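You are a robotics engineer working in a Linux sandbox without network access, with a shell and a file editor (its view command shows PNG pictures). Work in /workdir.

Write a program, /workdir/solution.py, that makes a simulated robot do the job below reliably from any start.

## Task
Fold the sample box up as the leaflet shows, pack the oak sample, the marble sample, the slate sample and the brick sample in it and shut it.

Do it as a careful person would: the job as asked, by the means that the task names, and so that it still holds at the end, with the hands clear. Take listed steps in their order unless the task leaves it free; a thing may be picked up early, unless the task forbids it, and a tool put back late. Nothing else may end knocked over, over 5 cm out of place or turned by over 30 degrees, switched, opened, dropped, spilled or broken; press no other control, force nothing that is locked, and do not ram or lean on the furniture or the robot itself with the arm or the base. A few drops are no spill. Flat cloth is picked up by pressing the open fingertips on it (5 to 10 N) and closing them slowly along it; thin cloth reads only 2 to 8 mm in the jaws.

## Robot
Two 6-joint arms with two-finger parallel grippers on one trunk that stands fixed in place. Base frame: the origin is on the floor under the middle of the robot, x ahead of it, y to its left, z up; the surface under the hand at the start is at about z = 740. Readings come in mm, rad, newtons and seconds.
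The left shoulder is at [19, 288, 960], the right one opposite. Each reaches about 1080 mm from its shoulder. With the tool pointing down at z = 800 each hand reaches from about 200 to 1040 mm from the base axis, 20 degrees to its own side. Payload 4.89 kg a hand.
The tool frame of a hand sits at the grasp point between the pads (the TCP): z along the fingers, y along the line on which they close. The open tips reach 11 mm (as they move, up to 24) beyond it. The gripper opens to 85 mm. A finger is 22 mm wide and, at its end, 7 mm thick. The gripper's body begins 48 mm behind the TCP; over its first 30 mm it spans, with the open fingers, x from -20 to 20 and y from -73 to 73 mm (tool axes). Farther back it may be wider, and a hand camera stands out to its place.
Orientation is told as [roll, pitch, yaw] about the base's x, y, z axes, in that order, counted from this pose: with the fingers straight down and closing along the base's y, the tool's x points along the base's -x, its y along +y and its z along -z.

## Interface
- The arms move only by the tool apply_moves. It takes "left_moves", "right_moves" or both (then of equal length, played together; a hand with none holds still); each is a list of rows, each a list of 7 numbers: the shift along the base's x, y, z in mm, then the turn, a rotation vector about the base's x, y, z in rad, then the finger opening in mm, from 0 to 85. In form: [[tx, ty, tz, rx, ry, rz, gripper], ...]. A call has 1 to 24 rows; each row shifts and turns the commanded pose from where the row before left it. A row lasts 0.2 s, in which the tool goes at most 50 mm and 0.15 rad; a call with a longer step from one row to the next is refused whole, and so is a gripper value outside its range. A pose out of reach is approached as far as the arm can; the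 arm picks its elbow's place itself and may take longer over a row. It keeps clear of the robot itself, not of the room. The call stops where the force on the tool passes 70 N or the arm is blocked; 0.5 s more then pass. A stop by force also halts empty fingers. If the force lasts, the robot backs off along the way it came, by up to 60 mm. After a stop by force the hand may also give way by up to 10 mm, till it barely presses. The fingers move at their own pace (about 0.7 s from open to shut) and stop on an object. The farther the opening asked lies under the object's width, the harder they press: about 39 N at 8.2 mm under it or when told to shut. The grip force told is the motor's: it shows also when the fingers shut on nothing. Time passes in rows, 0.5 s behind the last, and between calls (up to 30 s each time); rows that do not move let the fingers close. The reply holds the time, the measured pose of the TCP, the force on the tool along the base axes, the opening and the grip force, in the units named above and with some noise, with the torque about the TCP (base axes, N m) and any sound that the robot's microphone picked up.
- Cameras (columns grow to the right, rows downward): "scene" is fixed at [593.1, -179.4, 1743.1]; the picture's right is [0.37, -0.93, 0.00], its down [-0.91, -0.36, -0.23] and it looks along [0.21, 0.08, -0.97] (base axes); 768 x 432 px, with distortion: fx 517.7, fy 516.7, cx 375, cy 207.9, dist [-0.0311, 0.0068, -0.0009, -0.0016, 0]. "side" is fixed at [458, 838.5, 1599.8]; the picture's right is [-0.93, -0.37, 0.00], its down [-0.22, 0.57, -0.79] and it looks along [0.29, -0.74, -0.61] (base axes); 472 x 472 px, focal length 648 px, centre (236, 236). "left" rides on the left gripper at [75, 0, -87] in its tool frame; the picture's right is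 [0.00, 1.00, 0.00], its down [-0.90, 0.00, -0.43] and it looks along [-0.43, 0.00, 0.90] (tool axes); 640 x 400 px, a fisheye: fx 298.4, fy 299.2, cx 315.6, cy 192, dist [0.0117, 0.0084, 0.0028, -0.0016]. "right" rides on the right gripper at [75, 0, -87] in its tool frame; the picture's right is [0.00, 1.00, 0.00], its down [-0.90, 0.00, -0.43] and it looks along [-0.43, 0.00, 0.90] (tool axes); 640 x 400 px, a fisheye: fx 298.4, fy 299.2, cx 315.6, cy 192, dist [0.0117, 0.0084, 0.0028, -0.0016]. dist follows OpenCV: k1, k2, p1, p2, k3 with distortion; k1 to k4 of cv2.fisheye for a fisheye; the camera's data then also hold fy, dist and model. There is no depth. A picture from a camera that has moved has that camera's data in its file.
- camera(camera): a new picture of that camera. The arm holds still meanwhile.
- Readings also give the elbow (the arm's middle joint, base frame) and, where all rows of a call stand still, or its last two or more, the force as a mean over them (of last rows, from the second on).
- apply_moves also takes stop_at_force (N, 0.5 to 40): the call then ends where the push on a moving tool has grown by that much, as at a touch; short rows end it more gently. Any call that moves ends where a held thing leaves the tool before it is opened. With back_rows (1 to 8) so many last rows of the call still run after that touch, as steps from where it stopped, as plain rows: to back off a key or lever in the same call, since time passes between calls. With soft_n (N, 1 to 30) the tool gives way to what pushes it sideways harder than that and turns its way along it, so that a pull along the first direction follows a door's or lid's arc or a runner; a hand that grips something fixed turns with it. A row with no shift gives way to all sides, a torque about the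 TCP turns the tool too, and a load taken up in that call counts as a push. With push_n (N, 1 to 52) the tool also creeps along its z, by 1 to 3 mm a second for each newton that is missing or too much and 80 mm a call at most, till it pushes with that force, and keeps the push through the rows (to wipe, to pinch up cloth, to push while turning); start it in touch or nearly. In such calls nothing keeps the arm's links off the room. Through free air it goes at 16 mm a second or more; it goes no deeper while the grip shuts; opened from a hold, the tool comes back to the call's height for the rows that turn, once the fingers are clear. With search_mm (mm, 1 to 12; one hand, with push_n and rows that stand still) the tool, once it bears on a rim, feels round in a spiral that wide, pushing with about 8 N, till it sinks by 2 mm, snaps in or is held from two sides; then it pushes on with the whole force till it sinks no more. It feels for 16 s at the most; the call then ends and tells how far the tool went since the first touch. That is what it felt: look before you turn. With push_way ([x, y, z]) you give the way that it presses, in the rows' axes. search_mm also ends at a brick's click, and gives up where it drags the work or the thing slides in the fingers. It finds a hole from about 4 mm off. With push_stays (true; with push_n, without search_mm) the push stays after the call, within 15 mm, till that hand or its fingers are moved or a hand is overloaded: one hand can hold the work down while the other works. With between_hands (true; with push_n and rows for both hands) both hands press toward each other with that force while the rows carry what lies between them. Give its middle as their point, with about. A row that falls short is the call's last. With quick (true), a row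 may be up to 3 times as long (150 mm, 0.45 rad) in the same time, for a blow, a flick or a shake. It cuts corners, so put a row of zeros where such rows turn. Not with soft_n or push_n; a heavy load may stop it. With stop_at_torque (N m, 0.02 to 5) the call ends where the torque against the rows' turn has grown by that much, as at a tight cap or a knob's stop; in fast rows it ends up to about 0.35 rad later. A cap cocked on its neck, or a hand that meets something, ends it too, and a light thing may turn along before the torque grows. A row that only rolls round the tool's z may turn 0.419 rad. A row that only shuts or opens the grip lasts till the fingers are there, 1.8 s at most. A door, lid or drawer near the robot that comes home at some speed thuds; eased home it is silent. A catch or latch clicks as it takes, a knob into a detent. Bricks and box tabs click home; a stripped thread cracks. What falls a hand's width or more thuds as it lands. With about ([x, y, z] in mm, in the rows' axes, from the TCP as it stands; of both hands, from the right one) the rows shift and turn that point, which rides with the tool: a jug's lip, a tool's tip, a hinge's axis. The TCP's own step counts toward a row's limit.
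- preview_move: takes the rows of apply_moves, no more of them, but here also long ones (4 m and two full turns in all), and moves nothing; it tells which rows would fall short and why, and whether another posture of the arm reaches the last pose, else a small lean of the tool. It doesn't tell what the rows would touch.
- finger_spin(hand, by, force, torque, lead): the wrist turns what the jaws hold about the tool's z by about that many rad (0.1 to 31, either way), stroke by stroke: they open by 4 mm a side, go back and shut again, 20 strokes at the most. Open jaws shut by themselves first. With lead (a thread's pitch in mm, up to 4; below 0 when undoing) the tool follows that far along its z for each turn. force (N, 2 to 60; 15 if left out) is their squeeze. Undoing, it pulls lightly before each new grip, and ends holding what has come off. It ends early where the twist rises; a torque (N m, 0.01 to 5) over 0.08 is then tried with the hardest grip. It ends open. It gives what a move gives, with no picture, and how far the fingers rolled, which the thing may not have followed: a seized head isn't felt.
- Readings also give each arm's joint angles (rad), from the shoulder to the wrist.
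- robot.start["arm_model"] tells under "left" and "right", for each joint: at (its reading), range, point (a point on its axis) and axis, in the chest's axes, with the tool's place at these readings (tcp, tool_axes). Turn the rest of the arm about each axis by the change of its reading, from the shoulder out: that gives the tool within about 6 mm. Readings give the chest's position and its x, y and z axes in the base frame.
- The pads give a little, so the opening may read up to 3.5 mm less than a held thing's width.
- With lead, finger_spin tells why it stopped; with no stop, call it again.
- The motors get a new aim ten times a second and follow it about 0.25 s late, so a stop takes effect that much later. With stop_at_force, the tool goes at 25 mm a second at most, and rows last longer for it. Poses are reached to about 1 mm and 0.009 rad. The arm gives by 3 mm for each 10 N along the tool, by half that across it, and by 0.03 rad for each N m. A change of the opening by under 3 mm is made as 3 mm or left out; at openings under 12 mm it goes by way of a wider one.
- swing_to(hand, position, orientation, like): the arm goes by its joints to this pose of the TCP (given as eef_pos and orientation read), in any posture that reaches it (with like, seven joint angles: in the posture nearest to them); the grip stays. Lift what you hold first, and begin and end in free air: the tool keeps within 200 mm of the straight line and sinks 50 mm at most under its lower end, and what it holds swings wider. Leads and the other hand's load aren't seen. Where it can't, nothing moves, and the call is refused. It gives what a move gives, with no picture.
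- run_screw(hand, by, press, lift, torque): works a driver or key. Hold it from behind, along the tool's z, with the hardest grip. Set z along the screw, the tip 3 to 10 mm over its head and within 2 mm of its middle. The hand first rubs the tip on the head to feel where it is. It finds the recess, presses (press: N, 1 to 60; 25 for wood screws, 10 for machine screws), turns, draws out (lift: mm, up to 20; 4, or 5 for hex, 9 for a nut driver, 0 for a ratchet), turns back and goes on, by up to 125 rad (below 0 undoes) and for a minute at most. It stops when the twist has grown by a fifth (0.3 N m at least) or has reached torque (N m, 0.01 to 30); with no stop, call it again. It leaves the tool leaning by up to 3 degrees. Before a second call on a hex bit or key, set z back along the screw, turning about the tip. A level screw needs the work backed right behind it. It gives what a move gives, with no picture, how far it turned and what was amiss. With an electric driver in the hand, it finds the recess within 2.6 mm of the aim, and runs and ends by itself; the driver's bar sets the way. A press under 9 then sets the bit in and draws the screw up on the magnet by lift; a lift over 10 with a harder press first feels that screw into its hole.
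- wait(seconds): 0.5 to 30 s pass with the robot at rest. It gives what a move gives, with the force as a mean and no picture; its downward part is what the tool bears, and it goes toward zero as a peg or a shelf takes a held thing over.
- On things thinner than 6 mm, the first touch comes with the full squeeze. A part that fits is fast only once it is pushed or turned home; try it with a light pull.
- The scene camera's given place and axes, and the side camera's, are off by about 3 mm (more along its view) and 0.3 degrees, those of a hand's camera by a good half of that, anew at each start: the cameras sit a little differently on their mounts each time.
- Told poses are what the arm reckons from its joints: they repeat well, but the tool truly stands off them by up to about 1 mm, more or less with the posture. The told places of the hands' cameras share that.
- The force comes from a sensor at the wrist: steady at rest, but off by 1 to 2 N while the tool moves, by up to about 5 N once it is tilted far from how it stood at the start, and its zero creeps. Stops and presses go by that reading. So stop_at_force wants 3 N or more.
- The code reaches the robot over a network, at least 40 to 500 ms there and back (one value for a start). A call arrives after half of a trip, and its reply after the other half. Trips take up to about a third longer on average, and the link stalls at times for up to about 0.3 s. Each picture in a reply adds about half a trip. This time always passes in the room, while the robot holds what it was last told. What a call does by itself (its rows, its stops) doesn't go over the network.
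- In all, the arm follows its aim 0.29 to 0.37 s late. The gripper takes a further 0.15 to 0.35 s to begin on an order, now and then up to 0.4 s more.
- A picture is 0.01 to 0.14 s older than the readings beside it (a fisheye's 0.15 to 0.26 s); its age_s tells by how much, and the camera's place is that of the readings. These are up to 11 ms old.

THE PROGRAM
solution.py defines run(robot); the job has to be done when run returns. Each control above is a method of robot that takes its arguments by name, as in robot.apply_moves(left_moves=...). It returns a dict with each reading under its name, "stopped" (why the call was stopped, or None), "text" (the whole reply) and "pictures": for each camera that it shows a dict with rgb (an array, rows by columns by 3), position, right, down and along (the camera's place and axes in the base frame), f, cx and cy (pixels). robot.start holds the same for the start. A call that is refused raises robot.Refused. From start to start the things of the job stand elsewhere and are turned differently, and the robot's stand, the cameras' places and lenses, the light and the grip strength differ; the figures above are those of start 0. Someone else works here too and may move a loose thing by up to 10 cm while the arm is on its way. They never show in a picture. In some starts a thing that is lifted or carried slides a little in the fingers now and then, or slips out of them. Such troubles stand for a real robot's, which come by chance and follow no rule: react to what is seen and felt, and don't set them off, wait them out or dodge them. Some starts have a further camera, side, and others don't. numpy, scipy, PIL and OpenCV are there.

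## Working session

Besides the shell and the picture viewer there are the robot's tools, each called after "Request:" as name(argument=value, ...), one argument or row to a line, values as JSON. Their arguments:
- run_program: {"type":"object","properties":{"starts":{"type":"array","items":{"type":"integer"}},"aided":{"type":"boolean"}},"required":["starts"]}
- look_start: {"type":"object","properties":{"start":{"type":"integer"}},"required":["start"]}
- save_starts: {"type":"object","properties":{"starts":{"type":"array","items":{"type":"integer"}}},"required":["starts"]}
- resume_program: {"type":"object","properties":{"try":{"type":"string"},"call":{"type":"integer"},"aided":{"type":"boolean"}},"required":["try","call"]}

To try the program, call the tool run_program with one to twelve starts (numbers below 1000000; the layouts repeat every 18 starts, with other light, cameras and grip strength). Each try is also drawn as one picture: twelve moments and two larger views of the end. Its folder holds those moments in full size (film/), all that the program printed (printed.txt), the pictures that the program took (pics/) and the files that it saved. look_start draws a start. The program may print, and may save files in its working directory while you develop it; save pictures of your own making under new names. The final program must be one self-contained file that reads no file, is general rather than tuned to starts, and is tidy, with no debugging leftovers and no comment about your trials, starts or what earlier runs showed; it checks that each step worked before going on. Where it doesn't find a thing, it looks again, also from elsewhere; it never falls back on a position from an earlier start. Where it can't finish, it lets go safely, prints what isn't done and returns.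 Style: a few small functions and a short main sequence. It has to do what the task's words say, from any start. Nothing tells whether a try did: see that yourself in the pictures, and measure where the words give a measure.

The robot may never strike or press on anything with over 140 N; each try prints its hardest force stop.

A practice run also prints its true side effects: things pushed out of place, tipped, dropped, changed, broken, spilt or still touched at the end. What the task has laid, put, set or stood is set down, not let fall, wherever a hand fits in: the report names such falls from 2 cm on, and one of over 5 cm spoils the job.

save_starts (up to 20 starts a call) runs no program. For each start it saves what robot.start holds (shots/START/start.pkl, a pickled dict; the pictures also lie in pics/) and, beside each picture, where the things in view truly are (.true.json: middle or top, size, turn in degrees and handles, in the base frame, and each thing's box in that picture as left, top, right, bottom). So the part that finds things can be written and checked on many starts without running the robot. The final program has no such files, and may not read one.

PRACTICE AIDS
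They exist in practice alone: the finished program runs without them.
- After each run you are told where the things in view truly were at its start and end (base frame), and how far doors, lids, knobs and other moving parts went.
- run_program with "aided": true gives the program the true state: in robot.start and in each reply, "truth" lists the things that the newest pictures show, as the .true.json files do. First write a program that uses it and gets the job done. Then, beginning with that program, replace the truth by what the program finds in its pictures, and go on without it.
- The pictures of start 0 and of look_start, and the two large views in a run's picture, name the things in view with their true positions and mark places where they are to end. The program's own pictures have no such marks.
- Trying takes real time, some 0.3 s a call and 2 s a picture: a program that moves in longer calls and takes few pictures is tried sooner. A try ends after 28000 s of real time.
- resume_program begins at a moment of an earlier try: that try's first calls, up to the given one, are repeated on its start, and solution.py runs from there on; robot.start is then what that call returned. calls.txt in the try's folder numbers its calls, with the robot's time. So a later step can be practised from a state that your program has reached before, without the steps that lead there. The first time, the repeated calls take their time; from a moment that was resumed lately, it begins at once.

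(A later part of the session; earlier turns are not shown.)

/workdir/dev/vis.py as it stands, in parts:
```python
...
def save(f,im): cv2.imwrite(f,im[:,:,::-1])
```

Request:
run_program(
  starts=[91003,91022,91041,91060,91079,91098,91117,91136,91155,91174,91193,91212],
)

```text
start 91003: the program ran to its end; ended at 742 s after 327 calls; force stops 0; side effects: none; picture: runs/076_start91003/film.png
truly, at the start (base frame, mm): sample box middle [796.0, -90.0, 741.0], turned 15.0 degrees; oak sample middle [1008.0, 33.0, 753.0], turned -87.0 degrees; sample box inside top [796.0, -88.0, 743.0], turned 15.0 degrees; marble sample middle [1008.0, -46.0, 753.0], turned -94.0 degrees; slate sample middle [1008.0, -125.0, 753.0], turned -92.0 degrees; brick sample middle [1008.0, -204.0, 753.0], turned -85.0 degrees; sample box lid flap middle [712.0, 218.0, 741.0], turned to 0.0 degrees (shut 90.0, open 0.0); sample box left lid wing middle [645.0, 97.0, 741.0], turned to 0.0 degrees (shut 90.0, open 0.0); sample box lid middle [739.0, 120.0, 741.0], turned to -0.0 degrees (shut 90.0, open 0.0); sample box left front ear middle [724.0, -226.0, 741.0], turned to 0.0 degrees (shut 90.0, open 0.0); sample box right lid wing middle [831.0, 148.0, 741.0], turned to 0.0 degrees (shut 90.0, open 0.0); sample box inner wall middle [838.0, -241.0, 741.0], turned to 0.0 degrees (shut 90.0, open 0.0); sample box left back ear middle [665.0, -11.0, 741.0], turned to 0.0 degrees (shut 90.0, open 0.0); sample box back wall middle [767.0, 18.0, 741.0], turned to -0.0 degrees (shut 90.0, open 0.0); sample box wall top middle [832.0, -219.0, 741.0], turned to 0.0 degrees (shut 90.0, open 0.0); sample box front wall middle [826.0, -197.0, 741.0], turned to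 -0.0 degrees (shut 90.0, open 0.0)
truly, at the end (base frame, mm): sample box middle [779.0, -78.0, 741.0], turned 1.0 degrees; oak sample middle [748.0, -108.0, 751.0], turned -90.0 degrees; sample box inside top [779.0, -77.0, 743.0], turned 1.0 degrees; marble sample middle [745.0, -43.0, 751.0], turned -89.0 degrees; slate sample middle [809.0, -108.0, 751.0], turned -90.0 degrees; brick sample middle [809.0, -41.0, 751.0], turned -89.0 degrees
truly, parts that move: sample box lid flap turns from 90 (shut) to 0 (open) degrees: 0 at the start, 0 to 111.4 on the way, 89.1 at the end; sample box left lid wing turns from 90 (shut) to 0 (open) degrees: 0 at the start, -0.3 to 114.9 on the way, 87.1 at the end; sample box lid turns from 90 (shut) to 0 (open) degrees: -0 at the start, -2.5 to 90.7 on the way, 90.7 at the end; sample box left front ear turns from 90 (shut) to 0 (open) degrees: 0 at the start, -46.9 to 151.8 on the way, 89.5 at the end; sample box right lid wing turns from 90 (shut) to 0 (open) degrees: 0 at the start, 0 to 115.2 on the way, 87.1 at the end; sample box inner wall turns from 90 (shut) to 0 (open) degrees: 0 at the start, 0 to 110.6 on the way, 85.7 at the end; sample box left back ear turns from 90 (shut) to 0 (open) degrees: 0 at the start, -46.8 to 153.1 on the way, 89.4 at the end; sample box back wall turns from 90 (shut) to 0 (open) degrees: -0 at the start, -0 to 90.6 on the way, 89.2 at the end
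The box is folded, packed and shut.

start 91022: the program ran to its end; ended at 759 s after 333 calls; force stops 0; side effects: none; picture: runs/076_start91022/film.png
truly, at the start (base frame, mm): sample box middle [736.0, -139.0, 741.0], turned -175.0 degrees; oak sample middle [958.0, 83.0, 753.0], turned -87.0 degrees; sample box inside top [736.0, -140.0, 743.0], turned -175.0 degrees; marble sample middle [958.0, 4.0, 753.0], turned -94.0 degrees; slate sample middle [958.0, -75.0, 753.0], turned -92.0 degrees; brick sample middle [958.0, -154.0, 753.0], turned -85.0 degrees; sample box right back ear middle [640.0, -258.0, 741.0], turned to 0.0 degrees (shut 90.0, open 0.0); sample box back wall middle [745.0, -249.0, 741.0], turned to -0.0 degrees (shut 90.0, open 0.0); sample box right lid wing middle [658.0, -366.0, 741.0], turned to 0.0 degrees (shut 90.0, open 0.0); sample box lid middle [754.0, -355.0, 741.0], turned to 0.0 degrees (shut 90.0, open 0.0); sample box right side middle [630.0, -147.0, 741.0], turned to 0.0 degrees (shut 90.0, open 0.0); sample box left back ear middle [851.0, -240.0, 741.0], turned to 0.0 degrees (shut 90.0, open 0.0); sample box left lid wing middle [851.0, -350.0, 741.0], turned to 0.0 degrees (shut 90.0, open 0.0); sample box lid flap middle [763.0, -456.0, 741.0], turned to 0.0 degrees (shut 90.0, open 0.0); sample box left side middle [842.0, -130.0, 741.0], turned to 0.0 degrees (shut 90.0, open 0.0); sample box right front ear middle [621.0, -35.0, 741.0], turned to 0.0 degrees (shut 90.0, open 0.0)
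truly, at the end (base frame, mm): sample box middle [726.0, 78.0, 741.0], turned 180.0 degrees; oak sample middle [697.0, 107.0, 751.0], turned -90.0 degrees; sample box inside top [726.0, 76.0, 743.0], turned 180.0 degrees; marble sample middle [696.0, 42.0, 751.0], turned -90.0 degrees; slate sample middle [756.0, 108.0, 751.0], turned -91.0 degrees; brick sample middle [758.0, 41.0, 751.0], turned -91.0 degrees; sample box right front ear middle [664.0, 167.0, 761.0], turned to 89.5 degrees (shut 90.0, open 0.0)
truly, parts that move: sample box right back ear turns from 90 (shut) to 0 (open) degrees: 0 at the start, -47.3 to 152.2 on the way, 89.4 at the end; sample box back wall turns from 90 (shut) to 0 (open) degrees: -0 at the start, -0 to 90.6 on the way, 89.2 at the end; sample box right lid wing turns from 90 (shut) to 0 (open) degrees: 0 at the start, -0.4 to 114.4 on the way, 86.9 at the end; sample box lid turns from 90 (shut) to 0 (open) degrees: 0 at the start, -2.5 to 90.5 on the way, 90.5 at the end; sample box right side turns from 90 (shut) to 0 (open) degrees: 0 at the start, 0 to 151 on the way, 89.1 at the end; sample box left back ear turns from 90 (shut) to 0 (open) degrees: 0 at the start, -27.9 to 151.6 on the way, 89.4 at the end; sample box left lid wing turns from 90 (shut) to 0 (open) degrees: 0 at the start, 0 to 114.4 on the way, 86.9 at the end; sample box lid flap turns from 90 (shut) to 0 (open) degrees: 0 at the start, 0 to 111.8 on the way, 89.2 at the end
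The box is folded, packed and shut.

start 91041: the program ran to its end; ended at 804 s after 326 calls; force stops 0; side effects: none; picture: runs/076_start91041/film.png
truly, at the start (base frame, mm): sample box middle [729.0, -145.0, 741.0], turned -12.0 degrees; oak sample middle [954.0, 41.0, 753.0], turned -88.0 degrees; sample box inside top [729.0, -144.0, 743.0], turned -12.0 degrees; marble sample middle [953.0, -38.0, 753.0], turned -95.0 degrees; slate sample middle [952.0, -117.0, 753.0], turned -93.0 degrees; brick sample middle [951.0, -196.0, 753.0], turned -86.0 degrees; sample box left lid wing middle [681.0, 90.0, 741.0], turned to 0.0 degrees (shut 90.0, open 0.0); sample box lid flap middle [797.0, 166.0, 741.0], turned to 0.0 degrees (shut 90.0, open 0.0); sample box lid middle [775.0, 67.0, 741.0], turned to 0.0 degrees (shut 90.0, open 0.0); sample box inner wall middle [696.0, -298.0, 741.0], turned to 0.0 degrees (shut 90.0, open 0.0); sample box left back ear middle [649.0, -15.0, 741.0], turned to 0.0 degrees (shut 90.0, open 0.0); sample box wall top middle [701.0, -276.0, 741.0], turned to 0.0 degrees (shut 90.0, open 0.0); sample box front wall middle [705.0, -254.0, 741.0], turned to -0.0 degrees (shut 90.0, open 0.0); sample box left front ear middle [602.0, -232.0, 741.0], turned to 0.0 degrees (shut 90.0, open 0.0); sample box right front ear middle [809.0, -278.0, 741.0], turned to 0.0 degrees (shut 90.0, open 0.0); sample box back wall middle [753.0, -36.0, 741.0], turned to -0.0 degrees (shut 90.0, open 0.0)
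truly, at the end (base frame, mm): sample box middle [724.0, -72.0, 741.0], turned 2.0 degrees; oak sample middle [697.0, -104.0, 751.0], turned -88.0 degrees; sample box inside top [724.0, -71.0, 743.0], turned 2.0 degrees; marble sample middle [693.0, -39.0, 751.0], turned -88.0 degrees; slate sample middle [758.0, -102.0, 751.0], turned -87.0 degrees; brick sample middle [756.0, -36.0, 751.0], turned -87.0 degrees; sample box left front ear middle [666.0, -163.0, 761.0], turned to 89.5 degrees (shut 90.0, open 0.0)
truly, parts that move: sample box left lid wing turns from 90 (shut) to 0 (open) degrees: 0 at the start, -0.4 to 113.4 on the way, 87.1 at the end; sample box lid flap turns from 90 (shut) to 0 (open) degrees: 0 at the start, 0 to 111.7 on the way, 89.4 at the end; sample box lid turns from 90 (shut) to 0 (open) degrees: 0 at the start, -4.5 to 90.4 on the way, 90.4 at the end; sample box inner wall turns from 90 (shut) to 0 (open) degrees: 0 at the start, 0 to 110.4 on the way, 85.4 at the end; sample box left back ear turns from 90 (shut) to 0 (open) degrees: 0 at the start, -53.3 to 157.9 on the way, 90.1 at the end; sample box wall top turns from 90 (shut) to 0 (open) degrees: 0 at the start, 0 to 98.1 on the way, 93.6 at the end; sample box front wall turns from 90 (shut) to 0 (open) degrees: -0 at the start, -0 to 91.6 on the way, 89.2 at the end; sample box left front ear turns from 90 (shut) to 0 (open) degrees: 0 at the start, -53.3 to 153.4 on the way, 89.5 at the end
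The box is folded, packed and shut.

start 91060: the program ran to its end; ended at 729 s after 324 calls; force stops 0; side effects: none; picture: runs/076_start91060/film.png
truly, at the start (base frame, mm): sample box middle [764.0, -158.0, 741.0], turned -5.0 degrees; oak sample middle [958.0, -17.0, 753.0], turned -87.0 degrees; sample box inside top [764.0, -156.0, 743.0], turned -5.0 degrees; marble sample middle [958.0, -96.0, 753.0], turned -94.0 degrees; slate sample middle [958.0, -175.0, 753.0], turned -92.0 degrees; brick sample middle [958.0, -254.0, 753.0], turned -85.0 degrees; sample box left front ear middle [649.0, -261.0, 741.0], turned to 0.0 degrees (shut 90.0, open 0.0); sample box inner wall middle [750.0, -314.0, 741.0], turned to 0.0 degrees (shut 90.0, open 0.0); sample box wall top middle [752.0, -291.0, 741.0], turned to 0.0 degrees (shut 90.0, open 0.0); sample box front wall middle [754.0, -269.0, 741.0], turned to -0.0 degrees (shut 90.0, open 0.0); sample box left side middle [658.0, -149.0, 741.0], turned to 0.0 degrees (shut 90.0, open 0.0); sample box left lid wing middle [686.0, 70.0, 741.0], turned to 0.0 degrees (shut 90.0, open 0.0); sample box right front ear middle [860.0, -279.0, 741.0], turned to 0.0 degrees (shut 90.0, open 0.0); sample box lid flap middle [791.0, 160.0, 741.0], turned to 0.0 degrees (shut 90.0, open 0.0); sample box lid middle [782.0, 59.0, 741.0], turned to 0.0 degrees (shut 90.0, open 0.0); sample box left back ear middle [667.0, -39.0, 741.0], turned to 0.0 degrees (shut 90.0, open 0.0)
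truly, at the end (base frame, mm): sample box middle [725.0, -81.0, 741.0], turned 1.0 degrees; oak sample middle [696.0, -113.0, 751.0], turned -89.0 degrees; sample box inside top [725.0, -79.0, 743.0], turned 1.0 degrees; marble sample middle [694.0, -47.0, 751.0], turned -89.0 degrees; slate sample middle [756.0, -113.0, 751.0], turned -90.0 degrees; brick sample middle [757.0, -47.0, 751.0], turned -89.0 degrees; sample box left front ear middle [664.0, -170.0, 761.0], turned to 89.5 degrees (shut 90.0, open 0.0)
truly, parts that move: sample box left front ear turns from 90 (shut) to 0 (open) degrees: 0 at the start, -47.8 to 152.4 on the way, 89.5 at the end; sample box inner wall turns from 90 (shut) to 0 (open) degrees: 0 at the start, 0 to 116.8 on the way, 86.6 at the end; sample box wall top turns from 90 (shut) to 0 (open) degrees: 0 at the start, 0 to 97.9 on the way, 92.4 at the end; sample box front wall turns from 90 (shut) to 0 (open) degrees: -0 at the start, -0 to 91.7 on the way, 89.2 at the end; sample box left side turns from 90 (shut) to 0 (open) degrees: 0 at the start, 0 to 151.1 on the way, 89.5 at the end; sample box left lid wing turns from 90 (shut) to 0 (open) degrees: 0 at the start, -0.2 to 114.3 on the way, 87 at the end; sample box right front ear turns from 90 (shut) to 0 (open) degrees: 0 at the start, -27.9 to 150.9 on the way, 89.5 at the end; sample box lid flap turns from 90 (shut) to 0 (open) degrees: 0 at the start, 0 to 111.2 on the way, 90.4 at the end
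The box is folded, packed and shut.

start 91079: the program ran to its end; ended at 781 s after 324 calls; force stops 0; side effects: none; picture: runs/076_start91079/film.png
truly, at the start (base frame, mm): sample box middle [738.0, -109.0, 741.0], turned 11.0 degrees; oak sample middle [958.0, -16.0, 753.0], turned -87.0 degrees; sample box inside top [737.0, -107.0, 743.0], turned 11.0 degrees; marble sample middle [958.0, -95.0, 753.0], turned -94.0 degrees; slate sample middle [958.0, -174.0, 753.0], turned -92.0 degrees; brick sample middle [958.0, -253.0, 753.0], turned -85.0 degrees; sample box left lid wing middle [599.0, 88.0, 741.0], turned to 0.0 degrees (shut 90.0, open 0.0); sample box left front ear middle [656.0, -240.0, 741.0], turned to 0.0 degrees (shut 90.0, open 0.0); sample box lid middle [694.0, 104.0, 741.0], turned to 0.0 degrees (shut 90.0, open 0.0); sample box left back ear middle [612.0, -21.0, 741.0], turned to 0.0 degrees (shut 90.0, open 0.0); sample box lid flap middle [674.0, 204.0, 741.0], turned to 0.0 degrees (shut 90.0, open 0.0); sample box inner wall middle [769.0, -262.0, 741.0], turned to 0.0 degrees (shut 90.0, open 0.0); sample box wall top middle [764.0, -240.0, 741.0], turned to 0.0 degrees (shut 90.0, open 0.0); sample box front wall middle [760.0, -218.0, 741.0], turned to -0.0 degrees (shut 90.0, open 0.0); sample box back wall middle [716.0, 1.0, 741.0], turned to -0.0 degrees (shut 90.0, open 0.0); sample box left side middle [634.0, -130.0, 741.0], turned to 0.0 degrees (shut 90.0, open 0.0)
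truly, at the end (base frame, mm): sample box middle [726.0, -77.0, 741.0], turned 1.0 degrees; oak sample middle [698.0, -107.0, 751.0], turned -89.0 degrees; sample box inside top [726.0, -75.0, 743.0], turned 1.0 degrees; marble sample middle [696.0, -42.0, 751.0], turned -90.0 degrees; slate sample middle [761.0, -107.0, 751.0], turned -89.0 degrees; brick sample middle [759.0, -41.0, 751.0], turned -89.0 degrees; sample box left front ear middle [665.0, -166.0, 761.0], turned to 89.5 degrees (shut 90.0, open 0.0)
truly, parts that move: sample box left lid wing turns from 90 (shut) to 0 (open) degrees: 0 at the start, -0.2 to 114.4 on the way, 86.9 at the end; sample box left front ear turns from 90 (shut) to 0 (open) degrees: 0 at the start, -56 to 153.5 on the way, 89.5 at the end; sample box lid turns from 90 (shut) to 0 (open) degrees: 0 at the start, -2.5 to 90.6 on the way, 90.6 at the end; sample box left back ear turns from 90 (shut) to 0 (open) degrees: 0 at the start, -55.9 to 150.6 on the way, 89.5 at the end; sample box lid flap turns from 90 (shut) to 0 (open) degrees: 0 at the start, 0 to 111.9 on the way, 89.3 at the end; sample box inner wall turns from 90 (shut) to 0 (open) degrees: 0 at the start, 0 to 118.6 on the way, 89.9 at the end; sample box wall top turns from 90 (shut) to 0 (open) degrees: 0 at the start, 0 to 98 on the way, 89.1 at the end; sample box front wall turns from 90 (shut) to 0 (open) degrees: -0 at the start, -0 to 91.7 on the way, 89.2 at the end
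The box is folded, packed and shut.

start 91098: the program ran to its end; ended at 718 s after 324 calls; force stops 0; side effects: none; picture: runs/076_start91098/film.png
truly, at the start (base frame, mm): sample box middle [753.0, -121.0, 741.0], turned -12.0 degrees; oak sample middle [950.0, -18.0, 753.0], turned -87.0 degrees; sample box inside top [753.0, -119.0, 743.0], turned -12.0 degrees; marble sample middle [949.0, -97.0, 753.0], turned -94.0 degrees; slate sample middle [949.0, -176.0, 753.0], turned -92.0 degrees; brick sample middle [948.0, -255.0, 753.0], turned -85.0 degrees; sample box inner wall middle [720.0, -274.0, 741.0], turned to 0.0 degrees (shut 90.0, open 0.0); sample box wall top middle [725.0, -252.0, 741.0], turned to 0.0 degrees (shut 90.0, open 0.0); sample box left front ear middle [626.0, -209.0, 741.0], turned to 0.0 degrees (shut 90.0, open 0.0); sample box front wall middle [729.0, -230.0, 741.0], turned to -0.0 degrees (shut 90.0, open 0.0); sample box left lid wing middle [705.0, 114.0, 741.0], turned to 0.0 degrees (shut 90.0, open 0.0); sample box left back ear middle [673.0, 9.0, 741.0], turned to 0.0 degrees (shut 90.0, open 0.0); sample box right front ear middle [833.0, -253.0, 741.0], turned to 0.0 degrees (shut 90.0, open 0.0); sample box left side middle [649.0, -99.0, 741.0], turned to 0.0 degrees (shut 90.0, open 0.0); sample box lid middle [799.0, 91.0, 741.0], turned to 0.0 degrees (shut 90.0, open 0.0); sample box back wall middle [776.0, -12.0, 741.0], turned to -0.0 degrees (shut 90.0, open 0.0)
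truly, at the end (base frame, mm): sample box middle [729.0, -74.0, 741.0], turned 1.0 degrees; oak sample middle [701.0, -104.0, 751.0], turned -89.0 degrees; sample box inside top [729.0, -72.0, 743.0], turned 1.0 degrees; marble sample middle [697.0, -38.0, 751.0], turned -89.0 degrees; slate sample middle [763.0, -103.0, 751.0], turned -88.0 degrees; brick sample middle [761.0, -37.0, 751.0], turned -89.0 degrees; sample box left front ear middle [669.0, -164.0, 761.0], turned to 89.5 degrees (shut 90.0, open 0.0)
truly, parts that move: sample box inner wall turns from 90 (shut) to 0 (open) degrees: 0 at the start, 0 to 119.1 on the way, 88.4 at the end; sample box wall top turns from 90 (shut) to 0 (open) degrees: 0 at the start, 0 to 97.9 on the way, 90.6 at the end; sample box left front ear turns from 90 (shut) to 0 (open) degrees: 0 at the start, -48.7 to 152.1 on the way, 89.5 at the end; sample box front wall turns from 90 (shut) to 0 (open) degrees: -0 at the start, -0 to 91.7 on the way, 89.2 at the end; sample box left lid wing turns from 90 (shut) to 0 (open) degrees: 0 at the start, -0.6 to 114.1 on the way, 87 at the end; sample box left back ear turns from 90 (shut) to 0 (open) degrees: 0 at the start, -48.7 to 154.4 on the way, 89.5 at the end; sample box right front ear turns from 90 (shut) to 0 (open) degrees: 0 at the start, -25.5 to 151.8 on the way, 89.5 at the end; sample box left side turns from 90 (shut) to 0 (open) degrees: 0 at the start, 0 to 151.4 on the way, 89.4 at the end
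The box is folded, packed and shut.

start 91117: the program ran to its end; ended at 768 s after 336 calls; force stops 0; side effects: none; picture: runs/076_start91117/film.png
truly, at the start (base frame, mm): sample box middle [745.0, 73.0, 741.0], turned 24.0 degrees; oak sample middle [954.0, 191.0, 753.0], turned -87.0 degrees; sample box inside top [744.0, 74.0, 743.0], turned 24.0 degrees; marble sample middle [954.0, 112.0, 753.0], turned -94.0 degrees; slate sample middle [955.0, 33.0, 753.0], turned -92.0 degrees; brick sample middle [955.0, -46.0, 753.0], turned -85.0 degrees; sample box left front ear middle [694.0, -73.0, 741.0], turned to 0.0 degrees (shut 90.0, open 0.0); sample box left lid wing middle [568.0, 235.0, 741.0], turned to 0.0 degrees (shut 90.0, open 0.0); sample box lid middle [657.0, 271.0, 741.0], turned to -0.0 degrees (shut 90.0, open 0.0); sample box inner wall middle [808.0, -71.0, 741.0], turned to 0.0 degrees (shut 90.0, open 0.0); sample box left back ear middle [604.0, 131.0, 741.0], turned to 0.0 degrees (shut 90.0, open 0.0); sample box lid flap middle [616.0, 364.0, 741.0], turned to 0.0 degrees (shut 90.0, open 0.0); sample box wall top middle [799.0, -50.0, 741.0], turned to 0.0 degrees (shut 90.0, open 0.0); sample box back wall middle [700.0, 174.0, 741.0], turned to -0.0 degrees (shut 90.0, open 0.0); sample box front wall middle [790.0, -29.0, 741.0], turned to -0.0 degrees (shut 90.0, open 0.0); sample box right lid wing middle [745.0, 313.0, 741.0], turned to 0.0 degrees (shut 90.0, open 0.0)
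truly, at the end (base frame, mm): sample box middle [726.0, -76.0, 741.0], turned 2.0 degrees; oak sample middle [697.0, -106.0, 751.0], turned -88.0 degrees; sample box inside top [726.0, -74.0, 743.0], turned 2.0 degrees; marble sample middle [694.0, -40.0, 751.0], turned -89.0 degrees; slate sample middle [758.0, -105.0, 751.0], turned -88.0 degrees; brick sample middle [756.0, -39.0, 751.0], turned -89.0 degrees; sample box left front ear middle [668.0, -167.0, 761.0], turned to 89.5 degrees (shut 90.0, open 0.0)
truly, parts that move: sample box left front ear turns from 90 (shut) to 0 (open) degrees: 0 at the start, -52.4 to 151.3 on the way, 89.5 at the end; sample box left lid wing turns from 90 (shut) to 0 (open) degrees: 0 at the start, -0.2 to 114.2 on the way, 87.1 at the end; sample box lid turns from 90 (shut) to 0 (open) degrees: -0 at the start, -2.5 to 90.7 on the way, 90.7 at the end; sample box inner wall turns from 90 (shut) to 0 (open) degrees: 0 at the start, 0 to 110.4 on the way, 85.3 at the end; sample box left back ear turns from 90 (shut) to 0 (open) degrees: 0 at the start, -52.4 to 154.3 on the way, 89.4 at the end; sample box lid flap turns from 90 (shut) to 0 (open) degrees: 0 at the start, 0 to 110.4 on the way, 89.1 at the end; sample box wall top turns from 90 (shut) to 0 (open) degrees: 0 at the start, 0 to 98 on the way, 93.6 at the end; sample box back wall turns from 90 (shut) to 0 (open) degrees: -0 at the start, -0 to 90.6 on the way, 89.2 at the end
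The box is folded, packed and shut.

start 91136: the program ran to its end; ended at 747 s after 325 calls; force stops 0; side effects: none; picture: runs/076_start91136/film.png
truly, at the start (base frame, mm): sample box middle [731.0, -86.0, 741.0], turned 1.0 degrees; oak sample middle [958.0, 83.0, 753.0], turned -87.0 degrees; sample box inside top [731.0, -84.0, 743.0], turned 1.0 degrees; marble sample middle [958.0, 4.0, 753.0], turned -94.0 degrees; slate sample middle [958.0, -75.0, 753.0], turned -92.0 degrees; brick sample middle [958.0, -154.0, 753.0], turned -85.0 degrees; sample box left front ear middle [628.0, -201.0, 741.0], turned to 0.0 degrees (shut 90.0, open 0.0); sample box inner wall middle [735.0, -243.0, 741.0], turned to 0.0 degrees (shut 90.0, open 0.0); sample box wall top middle [735.0, -220.0, 741.0], turned to 0.0 degrees (shut 90.0, open 0.0); sample box front wall middle [734.0, -197.0, 741.0], turned to -0.0 degrees (shut 90.0, open 0.0); sample box left lid wing middle [629.0, 131.0, 741.0], turned to 0.0 degrees (shut 90.0, open 0.0); sample box left side middle [625.0, -89.0, 741.0], turned to 0.0 degrees (shut 90.0, open 0.0); sample box right front ear middle [840.0, -196.0, 741.0], turned to 0.0 degrees (shut 90.0, open 0.0); sample box left back ear middle [622.0, 22.0, 741.0], turned to 0.0 degrees (shut 90.0, open 0.0); sample box lid middle [726.0, 131.0, 741.0], turned to 0.0 degrees (shut 90.0, open 0.0); sample box lid flap middle [723.0, 233.0, 741.0], turned to 0.0 degrees (shut 90.0, open 0.0)
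truly, at the end (base frame, mm): sample box middle [728.0, -79.0, 741.0], turned 2.0 degrees; oak sample middle [699.0, -112.0, 751.0], turned -87.0 degrees; sample box inside top [728.0, -77.0, 743.0], turned 2.0 degrees; marble sample middle [694.0, -46.0, 751.0], turned -88.0 degrees; slate sample middle [760.0, -110.0, 751.0], turned -88.0 degrees; brick sample middle [760.0, -43.0, 751.0], turned -88.0 degrees; sample box left front ear middle [670.0, -170.0, 761.0], turned to 89.5 degrees (shut 90.0, open 0.0)
truly, parts that move: sample box left front ear turns from 90 (shut) to 0 (open) degrees: 0 at the start, -49.4 to 151.8 on the way, 89.5 at the end; sample box inner wall turns from 90 (shut) to 0 (open) degrees: 0 at the start, 0 to 110.1 on the way, 86.2 at the end; sample box wall top turns from 90 (shut) to 0 (open) degrees: 0 at the start, 0 to 97.9 on the way, 92.8 at the end; sample box front wall turns from 90 (shut) to 0 (open) degrees: -0 at the start, -0 to 91.7 on the way, 89.2 at the end; sample box left lid wing turns from 90 (shut) to 0 (open) degrees: 0 at the start, -0.5 to 114 on the way, 87.1 at the end; sample box left side turns from 90 (shut) to 0 (open) degrees: 0 at the start, 0 to 151.6 on the way, 89.7 at the end; sample box right front ear turns from 90 (shut) to 0 (open) degrees: 0 at the start, -27.8 to 150.1 on the way, 89.5 at the end; sample box left back ear turns from 90 (shut) to 0 (open) degrees: 0 at the start, -49.3 to 155.7 on the way, 89.5 at the end
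The box is folded, packed and shut.

start 91155: the program ran to its end; ended at 834 s after 325 calls; force stops 0; side effects: none; picture: runs/076_start91155/film.png
truly, at the start (base frame, mm): sample box middle [732.0, 85.0, 741.0], turned 16.0 degrees; oak sample middle [954.0, 172.0, 753.0], turned -88.0 degrees; sample box inside top [731.0, 87.0, 743.0], turned 16.0 degrees; marble sample middle [953.0, 93.0, 753.0], turned -95.0 degrees; slate sample middle [951.0, 14.0, 753.0], turned -93.0 degrees; brick sample middle [949.0, -65.0, 753.0], turned -86.0 degrees; sample box left front ear middle [661.0, -52.0, 741.0], turned to 0.0 degrees (shut 90.0, open 0.0); sample box lid flap middle [644.0, 392.0, 741.0], turned to 0.0 degrees (shut 90.0, open 0.0); sample box inner wall middle [774.0, -66.0, 741.0], turned to 0.0 degrees (shut 90.0, open 0.0); sample box right lid wing middle [765.0, 323.0, 741.0], turned to 0.0 degrees (shut 90.0, open 0.0); sample box lid middle [672.0, 294.0, 741.0], turned to -0.0 degrees (shut 90.0, open 0.0); sample box wall top middle [768.0, -44.0, 741.0], turned to 0.0 degrees (shut 90.0, open 0.0); sample box front wall middle [762.0, -22.0, 741.0], turned to -0.0 degrees (shut 90.0, open 0.0); sample box left side middle [630.0, 56.0, 741.0], turned to 0.0 degrees (shut 90.0, open 0.0); sample box left lid wing middle [578.0, 270.0, 741.0], turned to 0.0 degrees (shut 90.0, open 0.0); sample box back wall middle [701.0, 192.0, 741.0], turned to -0.0 degrees (shut 90.0, open 0.0)
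truly, at the end (base frame, mm): sample box middle [727.0, -76.0, 741.0], turned 1.0 degrees; oak sample middle [697.0, -106.0, 751.0], turned -89.0 degrees; sample box inside top [727.0, -74.0, 743.0], turned 1.0 degrees; marble sample middle [694.0, -40.0, 751.0], turned -89.0 degrees; slate sample middle [758.0, -106.0, 751.0], turned -89.0 degrees; brick sample middle [758.0, -39.0, 751.0], turned -89.0 degrees; sample box left front ear middle [665.0, -165.0, 761.0], turned to 89.5 degrees (shut 90.0, open 0.0)
truly, parts that move: sample box left front ear turns from 90 (shut) to 0 (open) degrees: 0 at the start, -45.2 to 151.8 on the way, 89.5 at the end; sample box lid flap turns from 90 (shut) to 0 (open) degrees: 0 at the start, 0 to 111.4 on the way, 89.9 at the end; sample box inner wall turns from 90 (shut) to 0 (open) degrees: 0 at the start, 0 to 114.2 on the way, 87.2 at the end; sample box right lid wing turns from 90 (shut) to 0 (open) degrees: 0 at the start, 0 to 114.7 on the way, 87 at the end; sample box lid turns from 90 (shut) to 0 (open) degrees: -0 at the start, -2.6 to 90.1 on the way, 90.1 at the end; sample box wall top turns from 90 (shut) to 0 (open) degrees: 0 at the start, 0 to 97.9 on the way, 91.8 at the end; sample box front wall turns from 90 (shut) to 0 (open) degrees: -0 at the start, -0 to 91.6 on the way, 89.2 at the end; sample box left side turns from 90 (shut) to 0 (open) degrees: 0 at the start, 0 to 150.5 on the way, 89.4 at the end
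The box is folded, packed and shut.

start 91174: the program ran to its end; ended at 742 s after 325 calls; force stops 0; side effects: none; picture: runs/076_start91174/film.png
truly, at the start (base frame, mm): sample box middle [767.0, -77.0, 741.0], turned 6.0 degrees; oak sample middle [958.0, 83.0, 753.0], turned -87.0 degrees; sample box inside top [767.0, -76.0, 743.0], turned 6.0 degrees; marble sample middle [958.0, 4.0, 753.0], turned -94.0 degrees; slate sample middle [958.0, -75.0, 753.0], turned -92.0 degrees; brick sample middle [958.0, -154.0, 753.0], turned -85.0 degrees; sample box lid flap middle [734.0, 240.0, 741.0], turned to 0.0 degrees (shut 90.0, open 0.0); sample box left lid wing middle [648.0, 131.0, 741.0], turned to 0.0 degrees (shut 90.0, open 0.0); sample box lid middle [745.0, 139.0, 741.0], turned to 0.0 degrees (shut 90.0, open 0.0); sample box left front ear middle [673.0, -200.0, 741.0], turned to 0.0 degrees (shut 90.0, open 0.0); sample box right lid wing middle [841.0, 151.0, 741.0], turned to 0.0 degrees (shut 90.0, open 0.0); sample box left back ear middle [650.0, 22.0, 741.0], turned to 0.0 degrees (shut 90.0, open 0.0); sample box inner wall middle [783.0, -233.0, 741.0], turned to 0.0 degrees (shut 90.0, open 0.0); sample box back wall middle [756.0, 33.0, 741.0], turned to -0.0 degrees (shut 90.0, open 0.0); sample box wall top middle [781.0, -211.0, 741.0], turned to 0.0 degrees (shut 90.0, open 0.0); sample box front wall middle [778.0, -188.0, 741.0], turned to -0.0 degrees (shut 90.0, open 0.0)
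truly, at the end (base frame, mm): sample box middle [726.0, -76.0, 741.0], turned 1.0 degrees; oak sample middle [697.0, -107.0, 751.0], turned -89.0 degrees; sample box inside top [726.0, -75.0, 743.0], turned 1.0 degrees; marble sample middle [695.0, -41.0, 751.0], turned -90.0 degrees; slate sample middle [757.0, -106.0, 751.0], turned -89.0 degrees; brick sample middle [757.0, -40.0, 751.0], turned -89.0 degrees; sample box left front ear middle [666.0, -166.0, 761.0], turned to 89.5 degrees (shut 90.0, open 0.0)
truly, parts that move: sample box lid flap turns from 90 (shut) to 0 (open) degrees: 0 at the start, 0 to 111.7 on the way, 90.4 at the end; sample box left lid wing turns from 90 (shut) to 0 (open) degrees: 0 at the start, -0.4 to 113.4 on the way, 87.1 at the end; sample box lid turns from 90 (shut) to 0 (open) degrees: 0 at the start, -2.8 to 89.6 on the way, 89.6 at the end; sample box left front ear turns from 90 (shut) to 0 (open) degrees: 0 at the start, -45.3 to 154.4 on the way, 89.5 at the end; sample box right lid wing turns from 90 (shut) to 0 (open) degrees: 0 at the start, 0 to 114.8 on the way, 87.1 at the end; sample box left back ear turns from 90 (shut) to 0 (open) degrees: 0 at the start, -45.3 to 156.3 on the way, 89.5 at the end; sample box inner wall turns from 90 (shut) to 0 (open) degrees: 0 at the start, 0 to 110.2 on the way, 85.3 at the end; sample box back wall turns from 90 (shut) to 0 (open) degrees: -0 at the start, -0 to 90.6 on the way, 90.1 at the end
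The box is folded, packed and shut.

start 91193: the program ran to its end; ended at 760 s after 325 calls; force stops 0; side effects: none; picture: runs/076_start91193/film.png
truly, at the start (base frame, mm): sample box middle [747.0, 24.0, 741.0], turned 18.0 degrees; oak sample middle [949.0, 164.0, 753.0], turned -87.0 degrees; sample box inside top [747.0, 25.0, 743.0], turned 18.0 degrees; marble sample middle [949.0, 85.0, 753.0], turned -94.0 degrees; slate sample middle [949.0, 6.0, 753.0], turned -92.0 degrees; brick sample middle [949.0, -73.0, 753.0], turned -85.0 degrees; sample box lid flap middle [651.0, 328.0, 741.0], turned to 0.0 degrees (shut 90.0, open 0.0); sample box lid middle [682.0, 231.0, 741.0], turned to -0.0 degrees (shut 90.0, open 0.0); sample box right lid wing middle [773.0, 263.0, 741.0], turned to 0.0 degrees (shut 90.0, open 0.0); sample box left lid wing middle [588.0, 204.0, 741.0], turned to 0.0 degrees (shut 90.0, open 0.0); sample box left front ear middle [680.0, -116.0, 741.0], turned to 0.0 degrees (shut 90.0, open 0.0); sample box back wall middle [714.0, 130.0, 741.0], turned to -0.0 degrees (shut 90.0, open 0.0); sample box right back ear middle [815.0, 161.0, 741.0], turned to 0.0 degrees (shut 90.0, open 0.0); sample box left side middle [646.0, -8.0, 741.0], turned to 0.0 degrees (shut 90.0, open 0.0); sample box left back ear middle [613.0, 97.0, 741.0], turned to 0.0 degrees (shut 90.0, open 0.0); sample box inner wall middle [795.0, -126.0, 741.0], turned to 0.0 degrees (shut 90.0, open 0.0)
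truly, at the end (base frame, mm): sample box middle [727.0, -79.0, 741.0], turned 2.0 degrees; oak sample middle [697.0, -111.0, 751.0], turned -89.0 degrees; sample box inside top [727.0, -78.0, 743.0], turned 2.0 degrees; marble sample middle [695.0, -45.0, 751.0], turned -90.0 degrees; slate sample middle [758.0, -111.0, 751.0], turned -89.0 degrees; brick sample middle [757.0, -44.0, 751.0], turned -90.0 degrees; sample box left front ear middle [667.0, -169.0, 761.0], turned to 89.5 degrees (shut 90.0, open 0.0)
truly, parts that move: sample box lid flap turns from 90 (shut) to 0 (open) degrees: 0 at the start, 0 to 111.8 on the way, 89.4 at the end; sample box lid turns from 90 (shut) to 0 (open) degrees: -0 at the start, -2.5 to 90.6 on the way, 90.6 at the end; sample box right lid wing turns from 90 (shut) to 0 (open) degrees: 0 at the start, 0 to 114.8 on the way, 86.9 at the end; sample box left lid wing turns from 90 (shut) to 0 (open) degrees: 0 at the start, -0.1 to 114.5 on the way, 87.1 at the end; sample box left front ear turns from 90 (shut) to 0 (open) degrees: 0 at the start, -53.5 to 150.6 on the way, 89.5 at the end; sample box back wall turns from 90 (shut) to 0 (open) degrees: -0 at the start, -0 to 90.6 on the way, 89.5 at the end; sample box right back ear turns from 90 (shut) to 0 (open) degrees: 0 at the start, -27.4 to 151.1 on the way, 89.5 at the end; sample box left side turns from 90 (shut) to 0 (open) degrees: 0 at the start, 0 to 152.7 on the way, 89.5 at the end
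The box is folded, packed and shut.

start 91212: the program ran to its end; ended at 868 s after 325 calls; force stops 0; side effects: none; picture: runs/076_start91212/film.png
truly, at the start (base frame, mm): sample box middle [766.0, -4.0, 741.0], turned 6.0 degrees; oak sample middle [1008.0, 133.0, 753.0], turned -87.0 degrees; sample box inside top [765.0, -3.0, 743.0], turned 6.0 degrees; marble sample middle [1008.0, 54.0, 753.0], turned -94.0 degrees; slate sample middle [1008.0, -25.0, 753.0], turned -92.0 degrees; brick sample middle [1008.0, -104.0, 753.0], turned -85.0 degrees; sample box left lid wing middle [646.0, 204.0, 741.0], turned to 0.0 degrees (shut 90.0, open 0.0); sample box lid middle [743.0, 212.0, 741.0], turned to 0.0 degrees (shut 90.0, open 0.0); sample box inner wall middle [782.0, -160.0, 741.0], turned to 0.0 degrees (shut 90.0, open 0.0); sample box left back ear middle [649.0, 95.0, 741.0], turned to 0.0 degrees (shut 90.0, open 0.0); sample box lid flap middle [732.0, 313.0, 741.0], turned to 0.0 degrees (shut 90.0, open 0.0); sample box left front ear middle [672.0, -127.0, 741.0], turned to 0.0 degrees (shut 90.0, open 0.0); sample box wall top middle [780.0, -138.0, 741.0], turned to 0.0 degrees (shut 90.0, open 0.0); sample box back wall middle [754.0, 106.0, 741.0], turned to -0.0 degrees (shut 90.0, open 0.0); sample box front wall middle [777.0, -115.0, 741.0], turned to -0.0 degrees (shut 90.0, open 0.0); sample box right lid wing middle [839.0, 225.0, 741.0], turned to 0.0 degrees (shut 90.0, open 0.0)
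truly, at the end (base frame, mm): sample box middle [777.0, -77.0, 741.0], turned 1.0 degrees; oak sample middle [747.0, -108.0, 751.0], turned -89.0 degrees; sample box inside top [777.0, -76.0, 743.0], turned 1.0 degrees; marble sample middle [744.0, -43.0, 751.0], turned -89.0 degrees; slate sample middle [804.0, -108.0, 751.0], turned -89.0 degrees; brick sample middle [807.0, -42.0, 751.0], turned -90.0 degrees
truly, parts that move: sample box left lid wing turns from 90 (shut) to 0 (open) degrees: 0 at the start, -0.6 to 113.7 on the way, 87 at the end; sample box lid turns from 90 (shut) to 0 (open) degrees: 0 at the start, -2.5 to 90.1 on the way, 90.1 at the end; sample box inner wall turns from 90 (shut) to 0 (open) degrees: 0 at the start, 0 to 110.6 on the way, 86.3 at the end; sample box left back ear turns from 90 (shut) to 0 (open) degrees: 0 at the start, -44.8 to 155.5 on the way, 89.9 at the end; sample box lid flap turns from 90 (shut) to 0 (open) degrees: 0 at the start, 0 to 111.5 on the way, 89.9 at the end; sample box left front ear turns from 90 (shut) to 0 (open) degrees: 0 at the start, -44.9 to 151.6 on the way, 89.5 at the end; sample box wall top turns from 90 (shut) to 0 (open) degrees: 0 at the start, 0 to 97.7 on the way, 92.6 at the end; sample box back wall turns from 90 (shut) to 0 (open) degrees: -0 at the start, -0 to 90.6 on the way, 89.9 at the end
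The box is folded, packed and shut.
```

```bash
cd /workdir && python3 - <<'E'
from PIL import Image, ImageDraw
import glob
ds=sorted(glob.glob('runs/076_*'))
W,H=512,288
o=Image.new('RGB',(3*W,4*H))
for i,d in enumerate(ds):
    im=Image.open(sorted(glob.glob(d+'/film/*.png'))[-1]).convert('RGB').resize((W,H))
    ImageDraw.Draw(im).text((4,4),d[-5:],fill=(255,0,0))
    o.paste(im,((i%3)*W,(i//3)*H))
o.save('v/ends076.png')
E
cmp solution.py runs/076_start91212/solution.py && cmp solution.py dev/final_069.py && echo "solution.py is the tested file"; grep -nE "open\(|truth|pickle|\.json|import " solution.py
```

```text
solution.py is the tested file
10:import re
11:from contextlib import suppress
13:import cv2
14:import numpy as np
15:from scipy.optimize import minimize
16:from scipy.spatial.transform import Rotation
```

View /workdir/v/ends076.png

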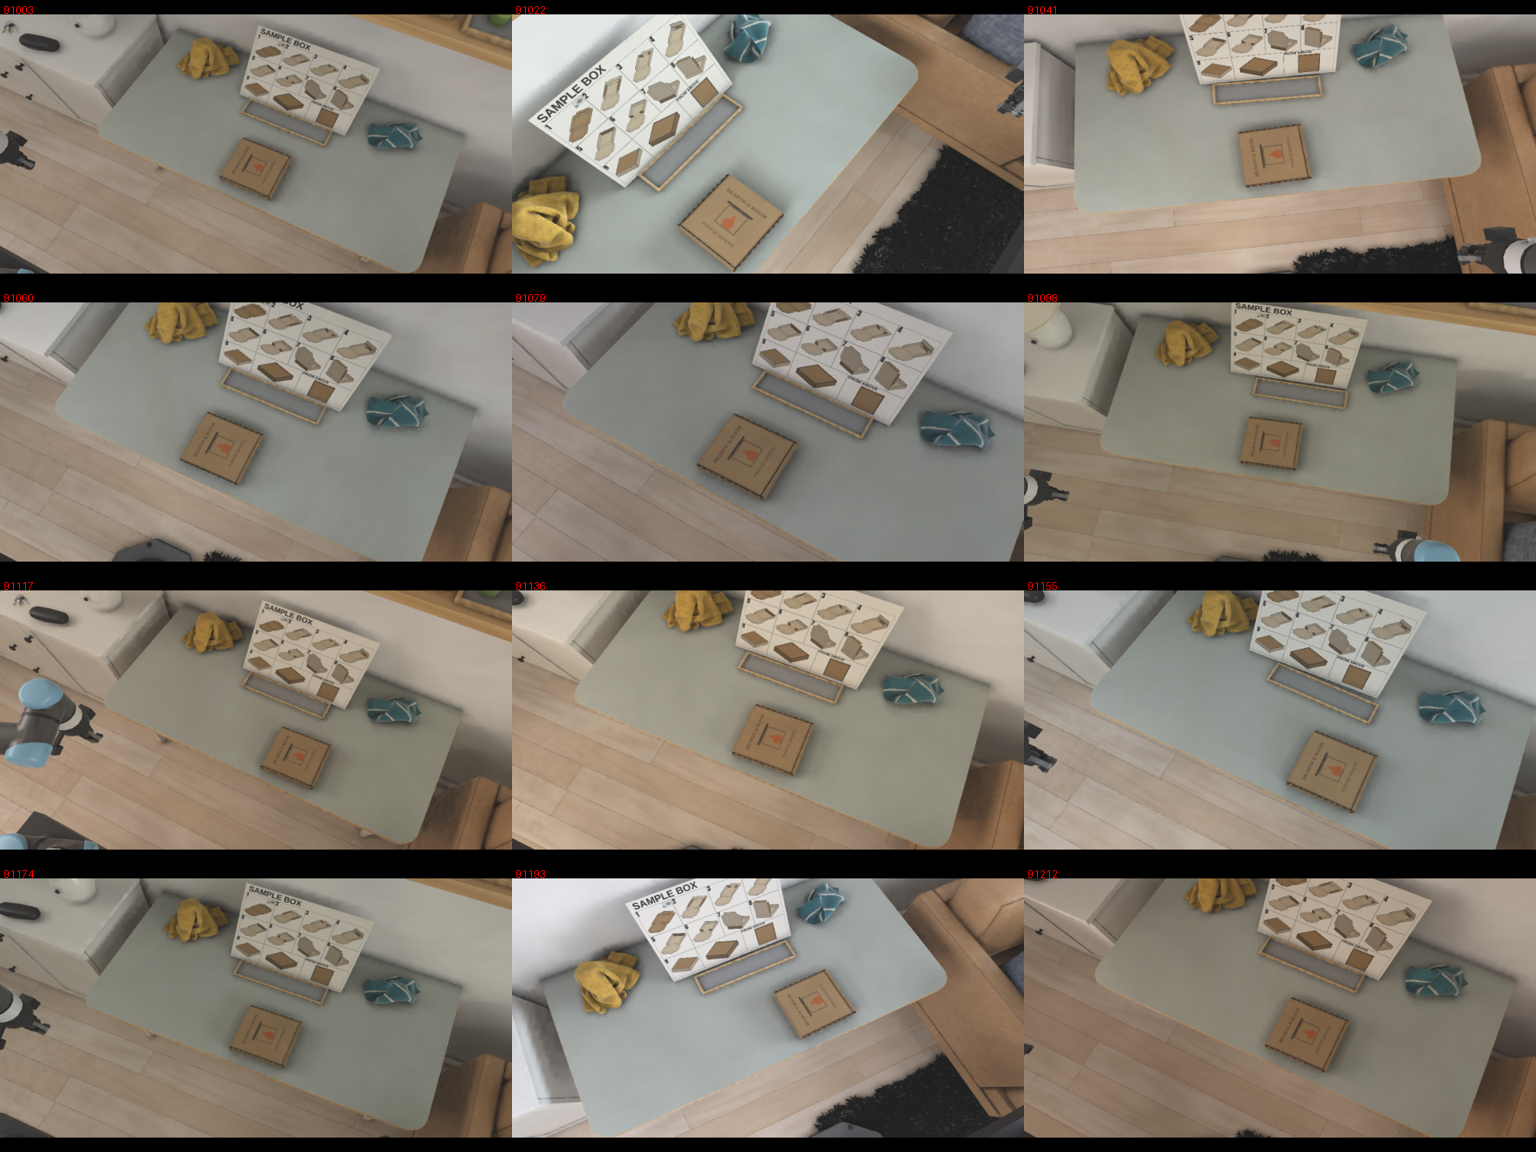

